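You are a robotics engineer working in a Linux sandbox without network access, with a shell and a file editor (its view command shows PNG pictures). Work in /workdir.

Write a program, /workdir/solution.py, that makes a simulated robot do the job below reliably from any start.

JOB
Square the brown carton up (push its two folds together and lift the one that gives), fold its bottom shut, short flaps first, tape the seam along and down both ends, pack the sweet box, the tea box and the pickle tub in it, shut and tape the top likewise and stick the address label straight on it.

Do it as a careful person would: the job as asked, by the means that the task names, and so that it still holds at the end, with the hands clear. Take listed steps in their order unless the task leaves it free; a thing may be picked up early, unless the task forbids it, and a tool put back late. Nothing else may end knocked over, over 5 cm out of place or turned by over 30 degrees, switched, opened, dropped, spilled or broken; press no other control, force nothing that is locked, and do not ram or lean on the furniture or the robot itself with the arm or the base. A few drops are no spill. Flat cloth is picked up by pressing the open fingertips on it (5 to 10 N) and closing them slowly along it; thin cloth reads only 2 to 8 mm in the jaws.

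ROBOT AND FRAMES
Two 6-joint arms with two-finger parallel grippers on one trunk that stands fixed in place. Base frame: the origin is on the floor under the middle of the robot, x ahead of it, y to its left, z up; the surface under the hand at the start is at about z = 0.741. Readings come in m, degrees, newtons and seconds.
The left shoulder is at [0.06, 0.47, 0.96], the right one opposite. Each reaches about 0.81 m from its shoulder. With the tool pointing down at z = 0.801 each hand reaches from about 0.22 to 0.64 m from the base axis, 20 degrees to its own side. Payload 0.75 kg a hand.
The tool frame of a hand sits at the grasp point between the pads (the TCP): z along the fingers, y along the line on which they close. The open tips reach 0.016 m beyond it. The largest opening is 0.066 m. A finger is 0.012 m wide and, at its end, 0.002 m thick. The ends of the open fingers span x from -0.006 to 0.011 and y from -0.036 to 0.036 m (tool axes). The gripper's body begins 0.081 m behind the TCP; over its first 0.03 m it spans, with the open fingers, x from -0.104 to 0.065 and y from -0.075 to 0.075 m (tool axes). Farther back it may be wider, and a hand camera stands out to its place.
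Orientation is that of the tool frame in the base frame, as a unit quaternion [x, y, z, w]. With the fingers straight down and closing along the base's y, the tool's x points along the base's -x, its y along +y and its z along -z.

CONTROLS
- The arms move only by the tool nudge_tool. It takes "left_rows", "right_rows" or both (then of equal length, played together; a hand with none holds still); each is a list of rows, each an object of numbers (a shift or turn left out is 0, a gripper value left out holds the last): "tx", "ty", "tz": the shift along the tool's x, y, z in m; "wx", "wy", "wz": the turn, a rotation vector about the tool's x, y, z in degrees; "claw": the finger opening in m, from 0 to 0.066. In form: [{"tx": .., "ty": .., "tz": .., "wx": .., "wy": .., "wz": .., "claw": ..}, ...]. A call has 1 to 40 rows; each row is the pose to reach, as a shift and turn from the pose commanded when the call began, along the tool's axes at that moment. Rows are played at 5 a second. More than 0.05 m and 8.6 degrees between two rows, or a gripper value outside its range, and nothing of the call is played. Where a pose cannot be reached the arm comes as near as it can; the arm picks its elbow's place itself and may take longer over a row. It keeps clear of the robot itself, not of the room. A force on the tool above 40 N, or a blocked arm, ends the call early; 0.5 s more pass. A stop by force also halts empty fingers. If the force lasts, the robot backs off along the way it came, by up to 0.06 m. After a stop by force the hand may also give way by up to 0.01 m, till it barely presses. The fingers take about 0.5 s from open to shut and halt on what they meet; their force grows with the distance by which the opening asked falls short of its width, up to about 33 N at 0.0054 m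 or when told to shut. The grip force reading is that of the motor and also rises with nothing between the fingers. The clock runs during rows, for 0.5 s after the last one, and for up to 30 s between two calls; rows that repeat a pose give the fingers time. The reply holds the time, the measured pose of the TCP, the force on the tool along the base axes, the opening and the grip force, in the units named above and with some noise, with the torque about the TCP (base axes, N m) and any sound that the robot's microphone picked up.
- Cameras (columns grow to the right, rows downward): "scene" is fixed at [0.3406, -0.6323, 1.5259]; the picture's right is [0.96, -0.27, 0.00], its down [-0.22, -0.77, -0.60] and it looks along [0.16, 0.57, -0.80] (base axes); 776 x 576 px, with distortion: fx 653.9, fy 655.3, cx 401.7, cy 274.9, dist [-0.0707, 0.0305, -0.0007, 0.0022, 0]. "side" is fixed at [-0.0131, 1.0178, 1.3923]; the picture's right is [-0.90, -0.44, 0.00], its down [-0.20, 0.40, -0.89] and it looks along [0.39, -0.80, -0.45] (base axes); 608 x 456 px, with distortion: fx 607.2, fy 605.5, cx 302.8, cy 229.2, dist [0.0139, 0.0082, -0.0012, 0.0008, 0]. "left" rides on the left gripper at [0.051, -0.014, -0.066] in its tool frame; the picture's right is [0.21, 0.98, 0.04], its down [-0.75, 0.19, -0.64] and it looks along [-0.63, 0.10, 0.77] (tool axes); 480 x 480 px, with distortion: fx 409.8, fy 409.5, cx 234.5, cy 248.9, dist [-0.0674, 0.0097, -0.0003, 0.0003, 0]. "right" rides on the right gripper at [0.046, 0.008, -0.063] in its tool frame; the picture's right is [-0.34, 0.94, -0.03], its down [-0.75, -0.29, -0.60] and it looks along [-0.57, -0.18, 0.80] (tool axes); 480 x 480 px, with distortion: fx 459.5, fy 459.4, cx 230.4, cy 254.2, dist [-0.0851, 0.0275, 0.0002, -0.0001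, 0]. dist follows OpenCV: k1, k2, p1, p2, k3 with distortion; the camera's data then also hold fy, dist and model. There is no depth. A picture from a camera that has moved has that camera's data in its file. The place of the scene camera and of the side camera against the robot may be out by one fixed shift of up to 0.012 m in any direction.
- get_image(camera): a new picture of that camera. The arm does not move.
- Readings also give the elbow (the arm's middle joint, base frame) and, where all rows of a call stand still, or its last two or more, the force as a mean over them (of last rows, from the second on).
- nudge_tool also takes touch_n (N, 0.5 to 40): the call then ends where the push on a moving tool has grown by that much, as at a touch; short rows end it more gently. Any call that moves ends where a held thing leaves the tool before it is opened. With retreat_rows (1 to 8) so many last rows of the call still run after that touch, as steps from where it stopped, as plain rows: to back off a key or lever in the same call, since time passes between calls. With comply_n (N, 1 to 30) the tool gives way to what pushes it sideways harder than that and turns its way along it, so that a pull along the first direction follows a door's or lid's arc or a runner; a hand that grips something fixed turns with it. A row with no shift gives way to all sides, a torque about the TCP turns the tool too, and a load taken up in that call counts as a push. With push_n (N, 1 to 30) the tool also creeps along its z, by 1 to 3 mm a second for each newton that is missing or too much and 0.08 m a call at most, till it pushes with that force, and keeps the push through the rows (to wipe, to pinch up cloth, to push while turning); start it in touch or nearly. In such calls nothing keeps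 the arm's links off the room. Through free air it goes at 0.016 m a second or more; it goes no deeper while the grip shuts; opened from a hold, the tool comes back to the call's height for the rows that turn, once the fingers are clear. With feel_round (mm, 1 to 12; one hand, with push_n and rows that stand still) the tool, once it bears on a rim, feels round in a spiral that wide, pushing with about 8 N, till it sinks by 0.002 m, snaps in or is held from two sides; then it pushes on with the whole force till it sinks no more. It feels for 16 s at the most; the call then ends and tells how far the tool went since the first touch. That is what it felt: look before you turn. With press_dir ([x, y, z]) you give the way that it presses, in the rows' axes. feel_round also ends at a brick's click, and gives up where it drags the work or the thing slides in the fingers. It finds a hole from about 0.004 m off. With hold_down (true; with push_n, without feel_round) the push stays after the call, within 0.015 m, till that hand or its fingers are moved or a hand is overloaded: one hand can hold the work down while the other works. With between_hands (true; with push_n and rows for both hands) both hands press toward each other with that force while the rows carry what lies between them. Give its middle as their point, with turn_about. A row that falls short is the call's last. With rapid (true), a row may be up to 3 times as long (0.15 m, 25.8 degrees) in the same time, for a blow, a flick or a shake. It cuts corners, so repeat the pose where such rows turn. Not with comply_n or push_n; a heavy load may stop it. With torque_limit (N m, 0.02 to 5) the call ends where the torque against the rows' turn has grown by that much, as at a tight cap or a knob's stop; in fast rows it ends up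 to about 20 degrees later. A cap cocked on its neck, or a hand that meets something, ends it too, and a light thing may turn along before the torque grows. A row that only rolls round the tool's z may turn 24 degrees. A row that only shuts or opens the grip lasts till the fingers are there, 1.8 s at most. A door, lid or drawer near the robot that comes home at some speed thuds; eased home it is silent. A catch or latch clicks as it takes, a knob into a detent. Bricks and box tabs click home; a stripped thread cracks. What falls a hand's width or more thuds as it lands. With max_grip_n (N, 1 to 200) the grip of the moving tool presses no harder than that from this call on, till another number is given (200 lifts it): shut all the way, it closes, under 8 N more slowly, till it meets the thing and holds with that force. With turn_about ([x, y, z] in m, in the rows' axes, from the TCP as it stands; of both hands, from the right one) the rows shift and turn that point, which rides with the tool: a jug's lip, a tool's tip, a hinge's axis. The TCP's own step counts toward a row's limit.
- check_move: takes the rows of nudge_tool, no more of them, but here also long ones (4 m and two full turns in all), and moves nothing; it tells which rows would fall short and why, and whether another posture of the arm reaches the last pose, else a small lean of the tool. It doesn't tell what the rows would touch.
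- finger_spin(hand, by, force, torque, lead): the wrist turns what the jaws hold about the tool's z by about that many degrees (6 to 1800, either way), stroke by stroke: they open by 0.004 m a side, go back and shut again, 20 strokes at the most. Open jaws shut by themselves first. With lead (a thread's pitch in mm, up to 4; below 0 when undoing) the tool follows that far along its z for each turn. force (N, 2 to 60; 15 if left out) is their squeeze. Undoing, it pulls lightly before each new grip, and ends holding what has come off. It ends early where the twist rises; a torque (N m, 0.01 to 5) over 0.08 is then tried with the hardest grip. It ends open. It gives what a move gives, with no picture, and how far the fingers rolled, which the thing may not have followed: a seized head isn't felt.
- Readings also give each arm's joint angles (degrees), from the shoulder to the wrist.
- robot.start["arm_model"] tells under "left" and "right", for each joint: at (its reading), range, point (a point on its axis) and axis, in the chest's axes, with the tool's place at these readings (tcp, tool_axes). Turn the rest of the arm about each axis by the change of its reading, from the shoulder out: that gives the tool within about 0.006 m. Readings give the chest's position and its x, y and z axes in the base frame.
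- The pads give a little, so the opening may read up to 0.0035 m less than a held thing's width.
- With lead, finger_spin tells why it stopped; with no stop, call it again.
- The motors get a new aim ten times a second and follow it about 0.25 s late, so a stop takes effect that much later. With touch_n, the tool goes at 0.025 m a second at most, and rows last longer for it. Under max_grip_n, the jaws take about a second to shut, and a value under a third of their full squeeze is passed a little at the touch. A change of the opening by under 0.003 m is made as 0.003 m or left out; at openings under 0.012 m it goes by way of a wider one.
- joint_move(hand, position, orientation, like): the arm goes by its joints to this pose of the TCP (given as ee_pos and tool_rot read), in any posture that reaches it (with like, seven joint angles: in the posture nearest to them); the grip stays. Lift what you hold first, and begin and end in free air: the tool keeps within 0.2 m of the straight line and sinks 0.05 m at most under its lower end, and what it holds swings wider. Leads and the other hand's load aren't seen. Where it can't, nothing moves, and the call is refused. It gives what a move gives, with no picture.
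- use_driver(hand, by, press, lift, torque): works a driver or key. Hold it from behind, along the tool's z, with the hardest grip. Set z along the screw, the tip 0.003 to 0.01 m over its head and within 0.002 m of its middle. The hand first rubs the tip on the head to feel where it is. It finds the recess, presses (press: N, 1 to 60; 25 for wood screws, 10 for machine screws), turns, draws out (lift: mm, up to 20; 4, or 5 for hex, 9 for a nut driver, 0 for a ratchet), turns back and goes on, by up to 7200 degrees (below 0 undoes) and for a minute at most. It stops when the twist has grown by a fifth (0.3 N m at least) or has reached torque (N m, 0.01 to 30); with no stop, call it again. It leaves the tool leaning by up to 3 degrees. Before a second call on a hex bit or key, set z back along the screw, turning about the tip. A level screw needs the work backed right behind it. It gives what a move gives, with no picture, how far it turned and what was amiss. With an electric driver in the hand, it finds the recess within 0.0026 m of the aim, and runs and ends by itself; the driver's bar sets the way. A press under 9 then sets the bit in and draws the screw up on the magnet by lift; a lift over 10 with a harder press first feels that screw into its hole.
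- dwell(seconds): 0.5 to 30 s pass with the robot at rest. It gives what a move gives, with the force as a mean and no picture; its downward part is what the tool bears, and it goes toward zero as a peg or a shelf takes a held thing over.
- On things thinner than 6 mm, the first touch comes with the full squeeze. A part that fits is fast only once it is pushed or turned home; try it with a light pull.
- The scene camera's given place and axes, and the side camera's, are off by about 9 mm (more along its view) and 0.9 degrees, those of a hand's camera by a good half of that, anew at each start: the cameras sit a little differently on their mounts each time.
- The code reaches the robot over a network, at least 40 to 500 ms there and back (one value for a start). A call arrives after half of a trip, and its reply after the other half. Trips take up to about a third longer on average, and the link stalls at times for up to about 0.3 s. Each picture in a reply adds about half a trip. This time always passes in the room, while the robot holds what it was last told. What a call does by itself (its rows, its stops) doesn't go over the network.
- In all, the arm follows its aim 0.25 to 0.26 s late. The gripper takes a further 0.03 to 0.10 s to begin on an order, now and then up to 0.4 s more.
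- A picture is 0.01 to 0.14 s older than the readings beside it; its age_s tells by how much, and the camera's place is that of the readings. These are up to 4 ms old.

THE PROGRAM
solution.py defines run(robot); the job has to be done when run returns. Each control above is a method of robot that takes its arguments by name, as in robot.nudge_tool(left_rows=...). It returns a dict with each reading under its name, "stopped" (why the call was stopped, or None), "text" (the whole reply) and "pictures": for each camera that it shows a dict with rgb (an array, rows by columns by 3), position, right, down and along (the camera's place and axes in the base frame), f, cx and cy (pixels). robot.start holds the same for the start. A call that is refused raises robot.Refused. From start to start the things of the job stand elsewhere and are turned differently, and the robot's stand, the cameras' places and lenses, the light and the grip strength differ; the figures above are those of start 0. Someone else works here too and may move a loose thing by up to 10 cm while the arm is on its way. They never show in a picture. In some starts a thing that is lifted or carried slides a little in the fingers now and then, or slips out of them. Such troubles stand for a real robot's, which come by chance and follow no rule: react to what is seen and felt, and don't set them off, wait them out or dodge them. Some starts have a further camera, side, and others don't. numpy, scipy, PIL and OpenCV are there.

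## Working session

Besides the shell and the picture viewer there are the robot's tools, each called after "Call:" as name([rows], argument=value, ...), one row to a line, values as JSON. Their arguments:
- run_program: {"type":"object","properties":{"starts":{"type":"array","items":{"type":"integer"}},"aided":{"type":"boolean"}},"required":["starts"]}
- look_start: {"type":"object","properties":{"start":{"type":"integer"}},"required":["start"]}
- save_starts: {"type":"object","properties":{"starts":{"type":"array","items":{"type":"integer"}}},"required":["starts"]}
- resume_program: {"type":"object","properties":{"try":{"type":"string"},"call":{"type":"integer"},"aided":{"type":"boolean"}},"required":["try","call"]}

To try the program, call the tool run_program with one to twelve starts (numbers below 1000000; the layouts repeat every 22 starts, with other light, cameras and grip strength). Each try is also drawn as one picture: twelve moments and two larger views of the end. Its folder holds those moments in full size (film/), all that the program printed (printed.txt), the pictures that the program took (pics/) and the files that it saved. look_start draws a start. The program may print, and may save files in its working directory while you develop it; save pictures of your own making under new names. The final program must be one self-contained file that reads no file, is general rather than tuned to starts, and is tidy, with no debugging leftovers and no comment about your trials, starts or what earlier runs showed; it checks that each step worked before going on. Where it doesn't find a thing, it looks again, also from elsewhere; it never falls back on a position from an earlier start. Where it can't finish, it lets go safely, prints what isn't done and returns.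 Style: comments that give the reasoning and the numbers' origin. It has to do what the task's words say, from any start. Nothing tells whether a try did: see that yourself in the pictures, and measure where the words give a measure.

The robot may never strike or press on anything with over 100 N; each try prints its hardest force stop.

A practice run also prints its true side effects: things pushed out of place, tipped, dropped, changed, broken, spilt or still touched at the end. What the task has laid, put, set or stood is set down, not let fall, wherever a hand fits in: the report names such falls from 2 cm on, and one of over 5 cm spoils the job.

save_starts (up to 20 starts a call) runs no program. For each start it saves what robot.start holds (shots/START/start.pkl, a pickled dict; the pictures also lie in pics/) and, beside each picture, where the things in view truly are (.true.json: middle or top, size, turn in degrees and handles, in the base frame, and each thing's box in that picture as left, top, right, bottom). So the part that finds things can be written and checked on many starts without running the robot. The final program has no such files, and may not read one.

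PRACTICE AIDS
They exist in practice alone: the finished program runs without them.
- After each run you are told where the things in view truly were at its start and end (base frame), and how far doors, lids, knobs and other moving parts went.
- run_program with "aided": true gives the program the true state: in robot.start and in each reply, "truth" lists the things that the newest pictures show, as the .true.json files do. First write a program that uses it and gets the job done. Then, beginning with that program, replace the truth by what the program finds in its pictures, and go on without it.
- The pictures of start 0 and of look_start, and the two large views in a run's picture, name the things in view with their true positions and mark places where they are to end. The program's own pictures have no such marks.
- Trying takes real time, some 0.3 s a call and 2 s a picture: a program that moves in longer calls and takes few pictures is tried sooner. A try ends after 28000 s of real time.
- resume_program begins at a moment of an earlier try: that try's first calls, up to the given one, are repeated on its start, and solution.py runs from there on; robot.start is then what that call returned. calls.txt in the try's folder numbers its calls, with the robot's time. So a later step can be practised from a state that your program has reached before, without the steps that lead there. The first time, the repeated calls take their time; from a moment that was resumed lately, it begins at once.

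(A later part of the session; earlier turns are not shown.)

```bash
cd /workdir && ls && wc -l src/*.py && cat mk.sh && cat src/dbg.py && cat mock.py
```

```text
__pycache__
an
crop.py
dev.py
exp
last.sh
mk.sh
mock.py
mont.py
near.py
old
pics
py
res.py
resume.pkl
runs
shots
solution.py
src
start0
tr.py
v
   292 src/a_geom.py
   299 src/b_arm.py
   122 src/bot1.py
   162 src/c_things.py
    16 src/cal0.py
   289 src/d_sight.py
   126 src/dbg.py
   251 src/e_find.py
   336 src/f_moves.py
   105 src/g_plan.py
   376 src/h_job.py
    43 src/kin.py
  2417 total
cat src/[a-z]_*.py src/dbg.py exp/$1.py > solution.py
if [ -n "$2" ]; then if [ -f runs/$2*/ck/$3.pkl ]; then cp runs/$2*/ck/$3.pkl resume.pkl; else cp runs/$2*/ck_$3.pkl resume.pkl && grep "CK $3 " runs/$2*/log.txt; fi; fi
python3 -m py_compile solution.py


# ---- development only
import pickle, os, time, copy
LOG=open('log.txt','w')
def say(*a): print(*a,file=LOG); LOG.flush()
def I(v): return str(np.round(v).astype(int).tolist()).replace(' ','')
CAL0={'left':[-0.09,0.02,0.19,0.56,0.13,-2.86,-8.57,0.21,6.25,-0.09,0.04,0.03,2.84,0.75,2.34,-0.08,0.21,0.06],
'right':[0.28,-0.13,0.06,-2.52,-0.42,4.32,5.52,-3.94,-2.94,0.1,-0.03,0.05,-1.08,3.73,2.43,0.1,0.57,0.19]}
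def cal0(h):
    z=np.array(CAL0[h]); return np.r_[np.radians(z[:6]),z[12:15]/1e3-[0,0,.001],np.radians(z[15:18]),z[6:9]/1e3,np.radians(z[9:12])]
class Spy:
    def __init__(s,robot,n=0,truth=None):
        s.r=robot; s.start=robot.start; s.Refused=robot.Refused; s.n=n; s.log=[]; s.T=dict(truth or {}); s.now={}; s.body=None; s.eat(robot.start,'start',{})
    def eat(s,r,kind,kw):
        s.now={t['name']:t for t in r.get('truth') or []}; s.T.update(s.now)
        if kind=='get_image':
            os.makedirs('p',exist_ok=True)
            for c,p in r['pictures'].items():
                if 'mock' not in os.getcwd(): cv2.imwrite(f'p/{s.n:03d}_{c}.png',p['rgb'][...,::-1])
        elif kind!='start':
            extra=[l for l in r['text'].split('\n') if not l.startswith(('time:','left_','right_','chest')) and not any(k in l for k in('allow a turn','stops so far'))]
            if extra: say('TEXT',s.n,extra)
        s.log.append(dict(n=s.n,kind=kind,kw=kw,reply=r,errors=[a.errors.copy() for a in s.body.arms] if s.body else None))
    def __getattr__(s,name):
        if name.startswith('__'): raise AttributeError(name)
        def call(**kw):
            try: r=getattr(s.r,name)(**kw)
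            except s.Refused as e:
                say('REFUSED',name,str(e)[:200]); raise
            s.n+=1; s.eat(r,name,kw); return r
        return call
    def carton(s,tag=''):
        c=s.T['brown carton']; g=lambda n:(lambda v:'?' if v is None else round(v))(s.now.get('brown carton '+n,{}).get('now'))
        say(f"{tag} #{s.n} C{I(np.array(c['centre'])*1e3)} yaw {c.get('yaw')} tilt {c.get('tilt')} wall {s.wall()} botLRFB {[g(n+' bottom flap') for n in('left','right','front','back')]} top {[g(n+' top flap') for n in('left','right','front','back')]}".replace("'","").replace(', ',','))
    def wall(s):
        for n,f in(('left',1),('right',1),('back',-1)):
            if f'brown carton {n} wall' in s.now: return round(90+f*(s.now[f'brown carton {n} wall']['now']-90),1)
def show(tag,*arms):
    for a in arms: say(f"{tag} #{SPY.n} {a.hand[0]} e={I((a.pose.p-a.aim.p)*1e3)} er={I(np.degrees(to_vec(a.pose.R@a.aim.R.T)))} F={I(a.force)} w={a.width}")
def checkpoint(job,name):
    b=getattr(job,'body',job); r=b.robot; b.robot=None
    pickle.dump((SPY.n,SPY.T,job),open(f'ck_{name}.pkl','wb')); b.robot=r; say(f'== CK {name} #{SPY.n} t={b.reply["time"]}')
def begin(robot,make):
    global SPY
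    import sys,types
    m=sys.modules.get(Pose.__module__) or sys.modules.setdefault(Pose.__module__,types.ModuleType(Pose.__module__))
    for k,v in list(globals().items()):
        if isinstance(v,type) and v.__module__==Pose.__module__: setattr(m,k,v)
    if robot.start.get('time')==0:
        SPY=Spy(robot); job=make(SPY)
    else:
        n,T,job=unp('/workdir/resume.pkl'); SPY=Spy(robot,n,T); getattr(job,'body',job).robot=SPY
    SPY.body=getattr(job,'body',job)
    return job
def tbox(t,grow=0):
    h=np.array(t['size'])/2+grow; return [Box(placed(t['centre'],t['yaw']),*zip(-h,h))]
def world0(b):
    for a in b.arms: a.errors=cal0(a.hand); a.take_stock()
    b.things={n:tbox(SPY.T[n]) for n in('sweet box','tea box','pickle tub')}
    b.things['table']=[Box(Pose(),(.15,1.2),(-1,1),(.6,.741))]
    b.things['feeder']=[Box(placed((.62,.147,.741),-93),(-.06,.06),(-.075,.07),(0,.076))]
    b.things['leaflet']=[Box(placed((.83,-.214,.741),-93),(-.21,.21),(-.1,.1),(0,.265))]
    b.things['gun']=[x.moved(placed((.468,-.494,.770),21)) for x in GUN_BOXES]
GUN_BOXES=[Box(Pose(),(-.153,-.02),(-.027,-.007),(-.017,.017)),*[Box(placed((.036,.01,0),y),(-.053,.053),(-.021,.021),(-.029,.026)) for y in(0,45,90,135)],Box(Pose(),(.09,.153),(-.062,.02),(-.029,.029))]
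def run(robot):
    global JOB
    t0=time.time(); JOB=job=begin(robot,MAKE)
    try: main(job)
    except Exception:
        import traceback; say(traceback.format_exc()[-900:])
    finally:
        pickle.dump(SPY.log,open('log.pkl','wb')); say('real',round(time.time()-t0))
MAKE=Body
def true_carton(b,look=True):
    if look: b.robot.get_image(camera='scene')
    T={n[13:]:t for n,t in SPY.now.items() if n.startswith('brown carton')}; N=('front','right','back','left')
    c=Carton(Pose(),SPY.wall()); A=[];B=[]
    for k,n in enumerate(N):
        t=T.get(n+' wall' if k else '')
        if t: A.append(c.wall(k).p); B.append(t['centre'])
        for e,en in((-1,'bottom'),(1,'top')):
            t=T.get(f'{n} {en} flap'); c.flaps[k,e]=SPY.T.get(f'brown carton {n} {en} flap',{'now':0})['now']
            if t: A.append(c.flap_box(k,e).pose.p); B.append(t['centre'])
    A,B=np.array(A),np.array(B); R=Rotation.align_vectors(B-B.mean(0),A-A.mean(0))[0].as_matrix()
    c.pose=Pose(B.mean(0)-R@A.mean(0),R); err=abs(c.pose@A-B).max()
    if err>.002: say('model err',err)
    b.things['carton']=c.boxes(); b.c=c
    return c
class Unp(pickle.Unpickler):
    def find_class(s,m,n): return globals()[n] if m in('<run_path>','__main__','builtins') and n in globals() else super().find_class(m,n)
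def unp(f): return Unp(open(f,'rb')).load()
_choose=Body.choose
def choose_why(self,m,ignored=(),alone=False,**k):
    try: return _choose(self,m,ignored,alone,**k)
    except Failed:
        arm=getattr(self,m.hand)
        if not QUIET and (not ignored or LOUD): why(arm,m.options,m.opening,*[self.solids(None if alone else arm,(*ignored,*m.ignores,*more)) for more in((),m.touches)],m.load)
        raise
QUIET=LOUD=False
def why(arm,options,opening,solids,finger_solids=None,load=None):
    out=[]
    for j,o in enumerate(options):
        poses=between(o[1],.04,12.)
        for f in(0,1):
            path=arm.follow(poses,f)
            if path is None:
                n=next(n for n in range(len(poses)) if arm.follow(poses[max(n-1,0):n+1],f) is None); q=arm.solve(poses[n],f)
                out.append((-1+n/len(poses)*.5,f'opt{j} f{f} reach {n}/{len(poses)} p={I(poses[n].p*1e3)} q={None if q is None else I(np.degrees(q))}'))
            else:
                g=[arm.clearance(q,opening,solids,finger_solids,load) for q in path]; n=int(np.argmin(g)); d=solids.distance(poses[n]@BODY_POINTS)
                out.append((min(g),f'opt{j} f{f} gap {min(g):.3f} at {n}/{len(poses)} p={I(poses[n].p*1e3)} body {d.min():.3f} {I(BODY_POINTS[d.argmin()]*1e3)} at {I(poses[n]@BODY_POINTS[d.argmin()]*1e3)}'))
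    for _,t in sorted(out)[::-1][:2]: say('WHY',arm.hand,t)
Body.choose=choose_why
def row(tag,*arms):
    c=SPY.T['brown carton']; g=lambda n:(lambda v:'?' if v is None else round(v))(SPY.now.get('brown carton '+n,{}).get('now'))
    say(f"{tag} #{SPY.n} "+' '.join(f"{a.hand[0]} e{I((a.pose.p-a.aim.p)*1e3)} F{I(a.force)}" for a in arms)+f" C{I(np.array(c['centre'])*1e3)} y{c.get('yaw'):.0f} t{c.get('tilt')} w{SPY.wall()} {[g(n+f' {ROWEND} flap') for n in('left','right','front','back')]}".replace("'","").replace(', ',','))
ROWEND='bottom'
_note=Body.note
JOB=None
def note_ck(self,reply):
    ok=_note(self,reply)
    if JOB is not None and 'mock' not in os.getcwd():
        os.makedirs('ck',exist_ok=True); r=self.robot; self.robot=None; pickle.dump((SPY.n,SPY.T,JOB),open(f'ck/{SPY.n}.pkl','wb')); self.robot=r
    return ok
Body.note=note_ck
"""kinematic dry run of solution.py: python3 mock.py [start]  (uses resume.pkl if arg is r)"""
import sys,os,pickle,json,glob,numpy as np
src=open('/workdir/solution.py').read(); os.makedirs('/tmp/mock',exist_ok=True); os.chdir('/tmp/mock'); exec(compile(src,'solution.py','exec'))
arg=sys.argv[1] if len(sys.argv)>1 else '0'
PIC=pickle.load(open('/workdir/shots/0/start.pkl','rb'))['pictures']
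class Mock:
    class Refused(Exception): pass
    def __init__(s):
        if arg=='r':
            n,T,job=unp('/workdir/resume.pkl'); s.start=dict(getattr(job,'body',job).reply); s.T=list(T.values())
        else:
            s.start=pickle.load(open(f'/workdir/shots/{arg}/start.pkl','rb')); T={}
            for f in glob.glob(f'/workdir/shots/{arg}/pics/*.true.json'):
                for t in json.load(open(f))['things']: T[t['name']]=t
            s.T=s.start['truth']=list(T.values())
        s.q={h:np.radians(np.delete(s.start[h+'_joint angles'],2)) for h in SIDE}; s.w={h:s.start[h+'_width'] for h in SIDE}; s.t=1
    def reply(s):
        r=dict(time=round(s.t,1),stopped=None,text='time:',truth=s.T,pictures={})
        for h in SIDE:
            q=s.q[h]+SAG*gravity_torques(h,s.q[h])
            r.update({h+'_joint angles':np.insert(np.degrees(q),2,0),h+'_ee_pos':chain(h,q)[0].p,h+'_ft_force':[0,0,0],h+'_wrist_torque':[0,0,0],h+'_grip_force':0,h+'_width':s.w[h]})
        return r
    def nudge_tool(s,**k):
        for h in SIDE:
            o=last=chain(h,s.q[h])[0]
            for r in k.get(h+'_rows',[]):
                v=np.array([r[x] for x in ROW_KEYS]); p=o@Pose(v[:3],from_vec(np.radians(v[3:]))); s.w[h]=r.get('claw',s.w[h])
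                assert norm(p.p-last.p)<.05 and p.angle_to(last)<8.6,('row too long',norm(p.p-last.p),p.angle_to(last)); last=p
                q=inverse(h,p,s.q[h][4]<0); s.q[h]=s.q[h] if q is None else q
        s.t+=.8+.2*len(k.get('left_rows') or k['right_rows']); return s.reply()
    def joint_move(s,hand,position,orientation,like):
        s.q[hand]=inverse(hand,Pose(position,Rotation.from_quat(orientation).as_matrix()),like[5]<0); s.t+=2.5; return s.reply()
    def dwell(s,seconds): s.t+=seconds; return s.reply()
    def get_image(s,camera): return dict(pictures={camera:PIC.get(camera)},truth=s.T,stopped=None,text='')
run(Mock()); print(''.join([l for l in open('log.txt') if ' e=[' not in l and 'botLRFB' not in l][-14:]))
```

```bash
cd /workdir && cat src/h_job.py
```

```text
# ======================================================================== the job

class Job:
    def __init__(self, robot):
        self.body = Body(robot)
        self.bench = Bench(self.body)
        self.left, self.right = self.body.arms

    def steps(self):
        """What is to be done, in order."""
        sweets, tea, tub = self.bench.goods
        return [('finding the things', self.prepare), ('making room', self.clear),
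                ('opening the carton', self.open_carton), ('squaring it up', self.square), ('setting it in place', self.set_in_place),
                ('shutting the bottom', self.shut), ('taping the bottom', self.tape),
                ('turning the carton over', self.turn_over), ('spreading its top flaps', self.splay),
                ('packing the sweet box', lambda: self.pack(sweets, 1)), ('packing the tea box', lambda: self.pack(tea, -1)),
                ('packing the pickle tub', lambda: self.pack(tub, 0)), ('setting it in place', self.set_in_place),
                ('shutting the top', self.shut), ('taping the top', self.tape), ('sticking the label on', self.stick_label)]

    def prepare(self):
        self.bench.survey()
        self.plan = Plan(self.bench)
        self.planned = list(self.plan.make())

    def can(self, move, ignored=()):
        with suppress(NoRoom):
            return self.body.choose(move, ignored, alone=True, enough=.006)

    def approach(self, thing, move):
        """Begin the move that `move()` gives for the thing's place. It may have been moved meanwhile, so look from there."""
        for _ in range(4):
            before, arm = thing.pose, getattr(self, move().hand)
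            way, *rest = self.body.begin(move())
            if not self.bench.confirm(thing, self.bench.sight.picture(arm)):
                self.bench.seek(thing, arm)
            elif norm(thing.pose.p - before.p) < .012:
                return [thing.pose @ before.inv() @ pose for pose in way], *rest
        raise Failed(f'the {thing.name} cannot be made out from close by')

    # -------------------------------------------------------------------- the goods

    def take(self, good, arm, dip):
        body = self.body
        (above, hold), = self.approach(good, lambda: taking(good, good.pose, arm.hand, dip))
        body.move(arm, lifted(hold, .028))
        body.settle(arm)
        if not body.move(arm, hold, step=.01) or arm.pose.p[2] > hold.p[2] + .008:
            raise Failed(f'the fingers came down on the {good.name}')
        width = body.grip(arm, 0., max_grip_n=GENTLE)
        if abs(width - good.size[1]) > .01:
            raise Failed(f'the jaws missed the {good.name}')
        arm.carry(good, good.boxes(good_hold(good, dip).inv()))
        del body.things[good.name]
        body.move(arm, above)

    def set_down(self, arm, low):
        """Lower what the hand holds till it bears at the hand's pose `low`, and let go."""
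        body = self.body
        body.move(arm, lifted(low, .012), step=.014)
        body.settle(arm)
        if not body.move(arm, lifted(low, -.002), step=.005) or arm.width < .015:
            raise Failed(f'the {arm.holding.name} was not set down properly')
        arm.carry(False)
        body.grip(arm, min(arm.width + .02, OPEN), max_grip_n=200)

    def put_aside(self, good, arm, suits):
        """Move the good to a free spot that suits; False if this arm cannot."""
        bench, body = self.bench, self.body
        others = body.solids(without=['table', good.name])
        places = bench.table @ block(np.arange(.05, .4, .025), np.arange(-.5, -.05, .025), (0,))
        room = np.minimum(np.minimum(self.plan.keep_out.distance(places + .03 * UP), others.distance(places)), .085)
        places = places[np.argsort(.05 * np.linalg.norm(places - good.pose.p, axis=1) - room)]
        spots = [placed(p, azimuth(p - shoulder('left')) + turn) for p in places for turn in (0, 35, -35, 70)]
        spots = [spot for spot in spots if others.distance(skin_of(good.boxes(spot))).min() > .028
                 and (bench.table.inv() @ skin_of(good.boxes(spot)))[:, 0].min() > .01]
        for dip in filter(lambda dip: self.can(taking(good, good.pose, arm.hand, dip)), TAKING_DIPS):
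            for spot in filter(lambda spot: suits(good, spot) and self.can(taking(good, spot, arm.hand, dip)), spots):
                body.park(body.other(arm))
                self.take(good, arm, dip)
                (above, low), = body.begin(taking(good, spot, arm.hand, dip))
                self.set_down(arm, low)
                bench.enter(good, spot)
                body.move(arm, above)
                return True
        return False

    def clear(self):
        """Put the goods where they are out of the way and the left hand can take them for packing."""
        def ready(good, pose):
            return self.plan.keep_out.distance(skin_of(good.boxes(pose))).min() > (.012 if pose is good.pose else .02) and all(
                self.can(taking(good, pose, 'left', dip), CARD) for dip in (78, 66))

        def in_reach(good, pose):
            return self.can(taking(good, pose, 'left', TAKING_DIPS[1]))

        for _ in range(7):
            waiting = [good for good in self.bench.goods if not ready(good, good.pose)]
            if not (any(self.put_aside(good, self.left, ready) for good in waiting)
                    or any(self.put_aside(good, self.right, in_reach) for good in waiting if not in_reach(good, good.pose))):
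                return

    def pack(self, good, place):
        body, arm = self.body, self.left
        dip = body.choose(packing(self.bench.carton.lid, good, place))[2]
        self.take(good, arm, dip)
        (high, over, low), _ = body.begin(packing(self.bench.carton.lid, good, place, [dip]))
        body.move(arm, over, step=.018)
        self.set_down(arm, low)
        body.move(arm, [low.back(.025), over, high], step=.015)

    # -------------------------------------------------------------------- squaring up

    def drag(self):
        body, bench, flat = self.body, self.bench, self.bench.carton
        ways = {arm: body.begin(dragging(flat, self.plan.flat, arm.hand))[0] for arm in body.arms}
        body.move_both({arm: [way[1], arm.pressing(way[1], -10 * UP)] for arm, way in ways.items()}, step=.012)
        body.move_both({arm: [arm.pressing(b, 3 * unit(b.p - a.p + 1e-6) - 10 * UP) for a, b in zip(way[1:-2], way[2:-1])]
                        for arm, way in ways.items()}, step=.012)
        body.move_both({arm: way[-2:] for arm, way in ways.items()})
        bench.enter_carton(flat.at(sliding(flat, self.plan.flat)[-1]))
        bench.watch([self.right], .03)

    def open_carton(self):
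        body, bench, left, right = self.body, self.bench, self.left, self.right
        for _ in range(2):
            if not lies_at(bench.carton, self.plan.flat):
                self.drag()
        flat = bench.carton
        along = flat.pose.R[:, 0]
        push, stop = body.begin(popping(flat))[0][1], body.begin(stopping(flat))[0][1]
        body.move_both({left: [lifted(stop, .008)], right: [lifted(push, .004)]})
        body.settle(left, right)
        body.move_both({left: [left.pressing(stop, -10 * UP)], right: [push]})
        body.move_both({left: [left.pressing(stop, 4 * along - 12 * UP)], right: [push.shifted(-.02 * along)]}, step=.006)
        # Squeezed and lifted, the flat carton first tilts as a whole; then it gives and the folds come together.
        for rise in (0, .01, .02, .03, .04, .02):
            way = unit(left.pose.p - right.pose.p) @ right.order.R
            body.move(right, lifted(right.aim, rise), step=.005, rest=4, push_n=16, press_dir=way.tolist())
            if norm(right.pose @ TIP - left.pose @ TIP) < .325:
                break
        body.move_both({right: [right.aim.shifted(.05 * along)], left: [left.pose]}, step=.01)
        body.move_both({right: [right.aim.shifted(.02 * along + .05 * UP)], left: [left.aim.shifted(.06 * UP - .015 * along)]}, rest=3)
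        right.take_stock()
        if bench.watch(body.arms, .03, corners=(2, 40)).corner < 9:
            raise Failed('the carton did not give')

    def square(self):
        """Stand the tube up, bend it past square since the creases spring back, and fold in a short flap that keeps it square."""
        body, bench, left, right, spot = self.body, self.bench, self.left, self.right, self.plan.bend
        way, hold = body.begin(raising(bench.carton, spot))
        body.move(right, way[1])
        if body.grip(right, 0.) < .0015:
            raise Failed('the jaws missed the flap')
        body.move(right, way[2:7], rest=3)
        body.move(right, way[7], step=.008)
        bench.enter_carton(bent(spot, 33))
        _, manner = body.begin(bending(spot))
        for corners, gap in ((np.linspace(33, 168, 12), 0), (np.linspace(150, 75, 6), .025)):
            tubes = [bent(spot, corner) for corner in corners]
            body.move_both({left: [pushing_wall(tube, *manner, gap) for tube in tubes],
                            right: [tube.flap(BACK, BOTTOM) @ hold for tube in tubes]}, step=.015)
        body.move(left, left.aim.back(.04))
        body.move(right, lifted(bent(spot, 90).flap(BACK, BOTTOM) @ hold, -.006))
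        tube = Carton(Pose(), 74.)
        bench.enter_carton(tube.at(lifted(bent(spot, 90).wall(BACK), -.006) @ tube.wall(BACK).inv()))
        tube = bench.watch([left], corners=(58, 90))
        square = tube.at(tube.wall(BACK) @ Carton(Pose(), 90.).wall(BACK).inv(), 90.)
        lid = placed(square.lid.p, azimuth(square.pose.R[:, 0]))
        way, = body.begin(creasing(lid))
        body.settle(left)
        body.move(left, [left.pressing(pose, .5 * folding_force(lid, -EX, f, .055)) for pose, f in zip(way[1:], FOLD)], step=.008)
        body.move(left, way[-1].shifted(lid.R @ [-.07, 0, .07]))
        body.grip(right, .03)
        body.move(right, lifted(right.aim.back(.03), .012))
        bench.enter_carton(square)
        bench.watch(body.arms, corners=(76, 92), flaps={(LEFT, BOTTOM): (0, 70)})

    def set_in_place(self):
        body, bench, carton = self.body, self.bench, self.bench.carton
        if carton.upper == BOTTOM:
            goal, arm, walls, lift = standing(self.plan.bottom, carton.corner), self.right, (FRONT, BACK), .014
        else:
            goal, arm, walls, lift = standing(self.plan.top, upper=TOP), self.left, (LEFT,), 0
        way, = body.begin(carrying(carton, goal, arm.hand, walls, lift))
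        body.move(arm, way[1], step=.015)
        if body.grip(arm, 0.) < .0015:
            raise Failed('the jaws missed the flap')
        body.move(arm, way[2:5], step=.015, turn=6)
        body.grip(arm, .03)
        body.move(arm, way[5])
        bench.enter_carton(carton.at(goal.pose))

    # -------------------------------------------------------------------- shutting

    def watch_flaps(self, arms, near_short, far_short, far_long, near_long):
        """Look at the standing carton. Gives its lid and the angles of its upper flaps, which are expected within these bounds."""
        carton = self.bench.carton
        keys = [carton.facing(carton.lid.R @ side) for side in (-EX, EX, EY, -EY)]
        carton = self.bench.watch(arms, corners=(82, 98) if carton.upper == BOTTOM else None,
                                  flaps=dict(zip(keys, (near_short, far_short, far_long, near_long))))
        return carton.lid, [carton.flaps[key] for key in keys]

    def fold(self, arm, way, forces, hold, down, tip=TIP):
        """One hand folds a flap while the other, at `hold`, presses the carton down and takes up the sideways push."""
        other = self.body.other(arm)
        if not self.body.move_both({arm: [arm.pressing(pose, force, tip) for pose, force in zip(way, forces)],
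                                    other: [other.pressing(hold, -down * UP - .75 * level(force)) for force in forces]}, step=.008):
            raise Failed('a flap does not fold')

    def shut(self):
        """Short flaps first. The flaps spring back, so one hand always holds down what has been folded."""
        body, left, right = self.body, self.left, self.right
        upright, down = (-10, 10), (60, 110)
        long = upright if self.bench.carton.upper == BOTTOM else (-60, -20)
        lid, rests = self.watch_flaps(body.arms, (-10, 70), upright, long, long)

        far, near = body.begin(far_short(lid))[0], body.begin(near_short(lid))[0]
        stop = far[1].shifted(lid.R @ [.002, 0, -.036])
        body.move(right, [far[1].shifted(.012 * lid.R[:, 0]), stop.shifted(.006 * lid.R[:, 0])], step=.015)
        body.settle(left, right)
        self.fold(left, near[1:], [folding_force(lid, -EX, f, .052, rests[0]) * (f > rests[0]) for f in FOLD], stop, 0)
        body.move_both({left: [left.pressing(near[-1], -14 * UP)] * 2, right: [p.shifted(.006 * lid.R[:, 0]) for p in (stop, far[1])]}, step=.012)
        self.fold(right, far[1:-1], [folding_force(lid, EX, f, .065) for f in FOLD[:-1]], near[-1], 14, outer_tip(stop.R, lid.R[:, 0]))
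        body.move(right, [right.pressing(lifted(far[-1], .003), -5 * UP), right.pressing(far[-1], -20 * UP)], step=.005)
        body.move(left, [lifted(near[-1], .015), near[-1].shifted(lid.R @ [-.09, 0, .03])])
        lid, rests = self.watch_flaps([left], down, down, long, long)

        way, = body.begin(far_long(lid, rests[2]))
        hold = way[-1]
        self.fold(left, way[1:], [folding_force(lid, EY, f, out, rests[2]) for f, out in long_fold(rests[2])], right.pose, 14)
        body.move(left, left.pressing(hold, -14 * UP))
        body.move(right, [right.pose, right.pose.back(.12)])
        lid, rests = self.watch_flaps([right], down, down, down, long)

        way, = body.begin(near_long(lid, rests[3]))
        self.fold(right, way[1:], [folding_force(lid, -EY, f, out, rests[3]) for f, out in long_fold(rests[3])], hold, 14)
        body.move(right, right.pressing(way[-1], -14 * UP))

        # The left hand, tilted so that its free finger clears the near flap's edge, opens across the seam and holds both flaps.
        toward = np.sign(hold.R[:, 1] @ lid.R[:, 1])
        stages = [(0, 5), (0, 10)] + [(w, 10) for w in np.linspace(.012, .048, 6)] + [(.048, 10), (.048, 5), (.048, 0), (.048, 0)]
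        rows = []
        for k, (opening, tilt) in enumerate(stages):
            tip = FRONT_TIP + EY * toward * opening / 2
            pose = with_tip(hold @ FRONT_TIP, rot(lid.R[:, 0], -tilt) @ hold.R, tip)
            rows.append(left.pressing(pose, -14 * UP, tip) if k < 9 else left.pressing(pose, -22 * UP, FRONT_TIP))
        body.play({left: rows}, {left: [opening for opening, _ in stages]})
        body.move(right, [right.pose, right.pose.back(.08)])
        lid, rests = self.watch_flaps([right], down, down, (40, 100), (40, 100))
        if min(rests[2:]) < 75:
            raise Failed('the long flaps are not down')

    # -------------------------------------------------------------------- taping

    def take_gun(self):
        """Gives the way by which it was taken."""
        body, gun, right = self.body, self.bench.gun, self.right
        self.bench.seek(gun, right)
        way, = self.approach(gun, lambda: taking_gun(gun))
        body.move(right, way[1:3], step=.018)
        body.settle(right)
        if not .017 < body.grip(right, 0.) < .027:
            raise Failed('the jaws missed the handle of the tape gun')
        right.carry(gun, gun.boxes(GUN_HOLD.inv()), (4., GUN_HOLD.inv() @ [.02, 0, .029]))
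        del body.things[gun.name]
        body.move(right, way[3], step=.015)
        return way

    def put_gun_back(self, way):
        body, right = self.body, self.right
        body.begin(Move('right', right.width, [(0, [way[3], way[2]])], touches=['table'], least=-.01))
        self.set_down(right, way[2])
        self.bench.enter(self.bench.gun, way[2] @ GUN_HOLD.inv())
        body.move(right, way[1::-1])

    def tape(self):
        """Up the far wall, along the seam, down the near wall; there the gun is tilted so that its blade cuts."""
        body, left, right, lid = self.body, self.left, self.right, self.bench.carton.lid
        wall, top = END + ROLLER_RADIUS, BOARD / 2 + ROLLER_RADIUS

        def roll(*stations, step=.007):
            """Each station is the roller's x and z, the gun's slope, and the push along x and z."""
            if not body.move(right, [right.pressing(rolling(lid, x, z, slope), lid.R @ [fx, 0, fz], GUN_HOLD.inv() @ ROLLER)
                                     for x, z, slope, fx, fz in stations], step=step, turn=4):
                raise Failed('the tape gun was stopped')

        def corner(end, angles, slopes, push):
            return [(end * (END + ROLLER_RADIUS * cosd(a)), BOARD / 2 + ROLLER_RADIUS * sind(a), slope, -end * push * cosd(a), -push * sind(a))
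                    for a, slope in zip(np.linspace(*angles, 4), np.linspace(*slopes, 4))]

        taken = self.take_gun()
        _, far, near = body.begin(taping(lid, self.bench.gun), .02, alone=True)
        body.settle(right)
        body.heard = ''
        roll((wall, -.046, far, 0, 0), (wall, -.046, far, -10, 0), step=.005)
        roll((wall, -.01, far, -10, 1), step=.005)
        roll(*corner(1, (0, 90), (far, 85), 6))
        roll((.04, top, 85, -2, -7))
        # That much tape holds the flaps. The left hand makes way, then holds the carton again behind the gun.
        body.move(left, [left.pose, left.pose.back(.08)], step=.015)
        body.park(left)
        roll((0, top, 80, -2, -8), (-.078, top, 60, -2, -8))
        (_, hold), = body.begin(pressing_lid(lid, 'left', 0, .05, .05, (60, 52)), .015)
        body.move(left, [hold, left.pressing(hold, -18 * UP)], step=.01)
        roll((-END, top, 35, -2, -5), *corner(-1, (90, 0), (35, near), 5))
        roll((-wall, -.012, near, 10, -1), (-wall, -.058, near, 10, -2), step=.005)
        body.heard = ''
        for slope in (45, 53, 60, 66):
            roll((-wall, -.058, slope, 10, -2))
            if 'snap' in body.heard:
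                break
        roll((-wall - .03, -.05, slope, 0, 0), (-wall - .045, -.02, 50, 0, 0), step=.012)
        body.move(left, [hold, lifted(hold, .035)])
        body.park(left)
        self.put_gun_back(taken)
        self.watch_flaps(body.arms, *[(80, 100)] * 2, *[(40, 100)] * 2)

    # -------------------------------------------------------------------- turning over

    def turn_over(self):
        body, bench = self.body, self.bench
        goal = standing(self.plan.fill, upper=TOP)
        plans = {arm: body.begin(turning(bench.carton, goal, arm.hand)) for arm in body.arms}
        body.move_both({arm: [way[1].shifted(-.006 * inward[0])] for arm, (way, inward) in plans.items()})
        body.settle(*body.arms)
        squeezing = {arm: [arm.pressing(pose, 10 * n) for pose, n in zip(way[1:], inward)] for arm, (way, inward) in plans.items()}
        body.move_both({arm: way[:1] for arm, way in squeezing.items()}, step=.004)
        body.move_both({arm: way[1:-1] for arm, way in squeezing.items()}, step=.012)
        body.move_both({arm: way[-1:] for arm, way in squeezing.items()}, step=.005)
        body.move_both({arm: [arm.pose, way[-1]] for arm, (way, _) in plans.items()}, step=.008)
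        bench.enter_carton(goal)
        bench.watch(body.arms)

    def splay(self):
        """Bend both long flaps outward, each against the other, so that the gripper fits in."""
        body, lid = self.body, self.bench.carton.lid
        ways = {arm: body.begin(splaying(lid, arm.hand))[0] for arm in body.arms}
        body.move_both({arm: way[1:2] for arm, way in ways.items()})
        body.move_both({arm: [arm.pressing(pose, folding_force(lid, EY * SIDE[arm.hand], min(f, 0), .058)) for pose, f in zip(way[1:], SPLAY)]
                        for arm, way in ways.items()}, step=.008)
        body.move_both({arm: [arm.pose, lifted(arm.pose, .09)] for arm in body.arms}, step=.012)
        self.bench.carton.flaps.update({(FRONT, TOP): -45., (BACK, TOP): -45.})
        self.bench.enter_carton(self.bench.carton)
        self.watch_flaps(body.arms, *[(-10, 10)] * 2, *[(-70, 0)] * 2)

    # -------------------------------------------------------------------- the label

    def stick_label(self):
        body, bench, left, right, label = self.body, self.bench, self.left, self.right, self.bench.label
        lid = bench.carton.lid
        bench.seek(label, left)
        way, swerve, roll = body.begin(taking_label(label, 'left'), .02)
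        body.settle(left)
        body.move(left, way[1], step=.008)
        body.settle(left)
        body.grip(left, 0.)
        body.move(left, way[2], step=.006)
        left.carry(label, [Box(way[1].inv() @ label.pose, (-.057, .057), (-.038, .038), label.size[2] + np.array([-.03, .005]))])
        body.move(left, lifted(way[2], .04), step=.012)
        way, = body.begin(laying_label(lid, 'left', swerve, roll), .015)
        body.settle(left)
        body.move(left, way[1:], step=.006)
        left.carry(False)
        (above, press), = body.begin(pressing_lid(lid, 'right', .03, LABEL_SIDE, .03, (75, 68, 60, 52)), .015)
        body.move(right, [press, right.pressing(press, -10 * UP)], step=.008)
        body.move(left, lifted(way[-1], .006), claw=.012, rest=3)
        body.move(left, way[-1].shifted(lid.R @ [-.035, 0, .007]), step=.005)
        body.move(left, way[-1].shifted(lid.R @ [-.1, 0, .05]))
        body.park(left)
        for shift in (-.03, -.063):
            further = press.shifted(shift * lid.R[:, 0])
            body.move(right, [lifted(right.pose, .02), lifted(further, .02), further, right.pressing(further, -10 * UP)], step=.008, rest=2)
        body.move(right, [right.pose, lifted(right.pose, .04)])
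        body.park(right)
```

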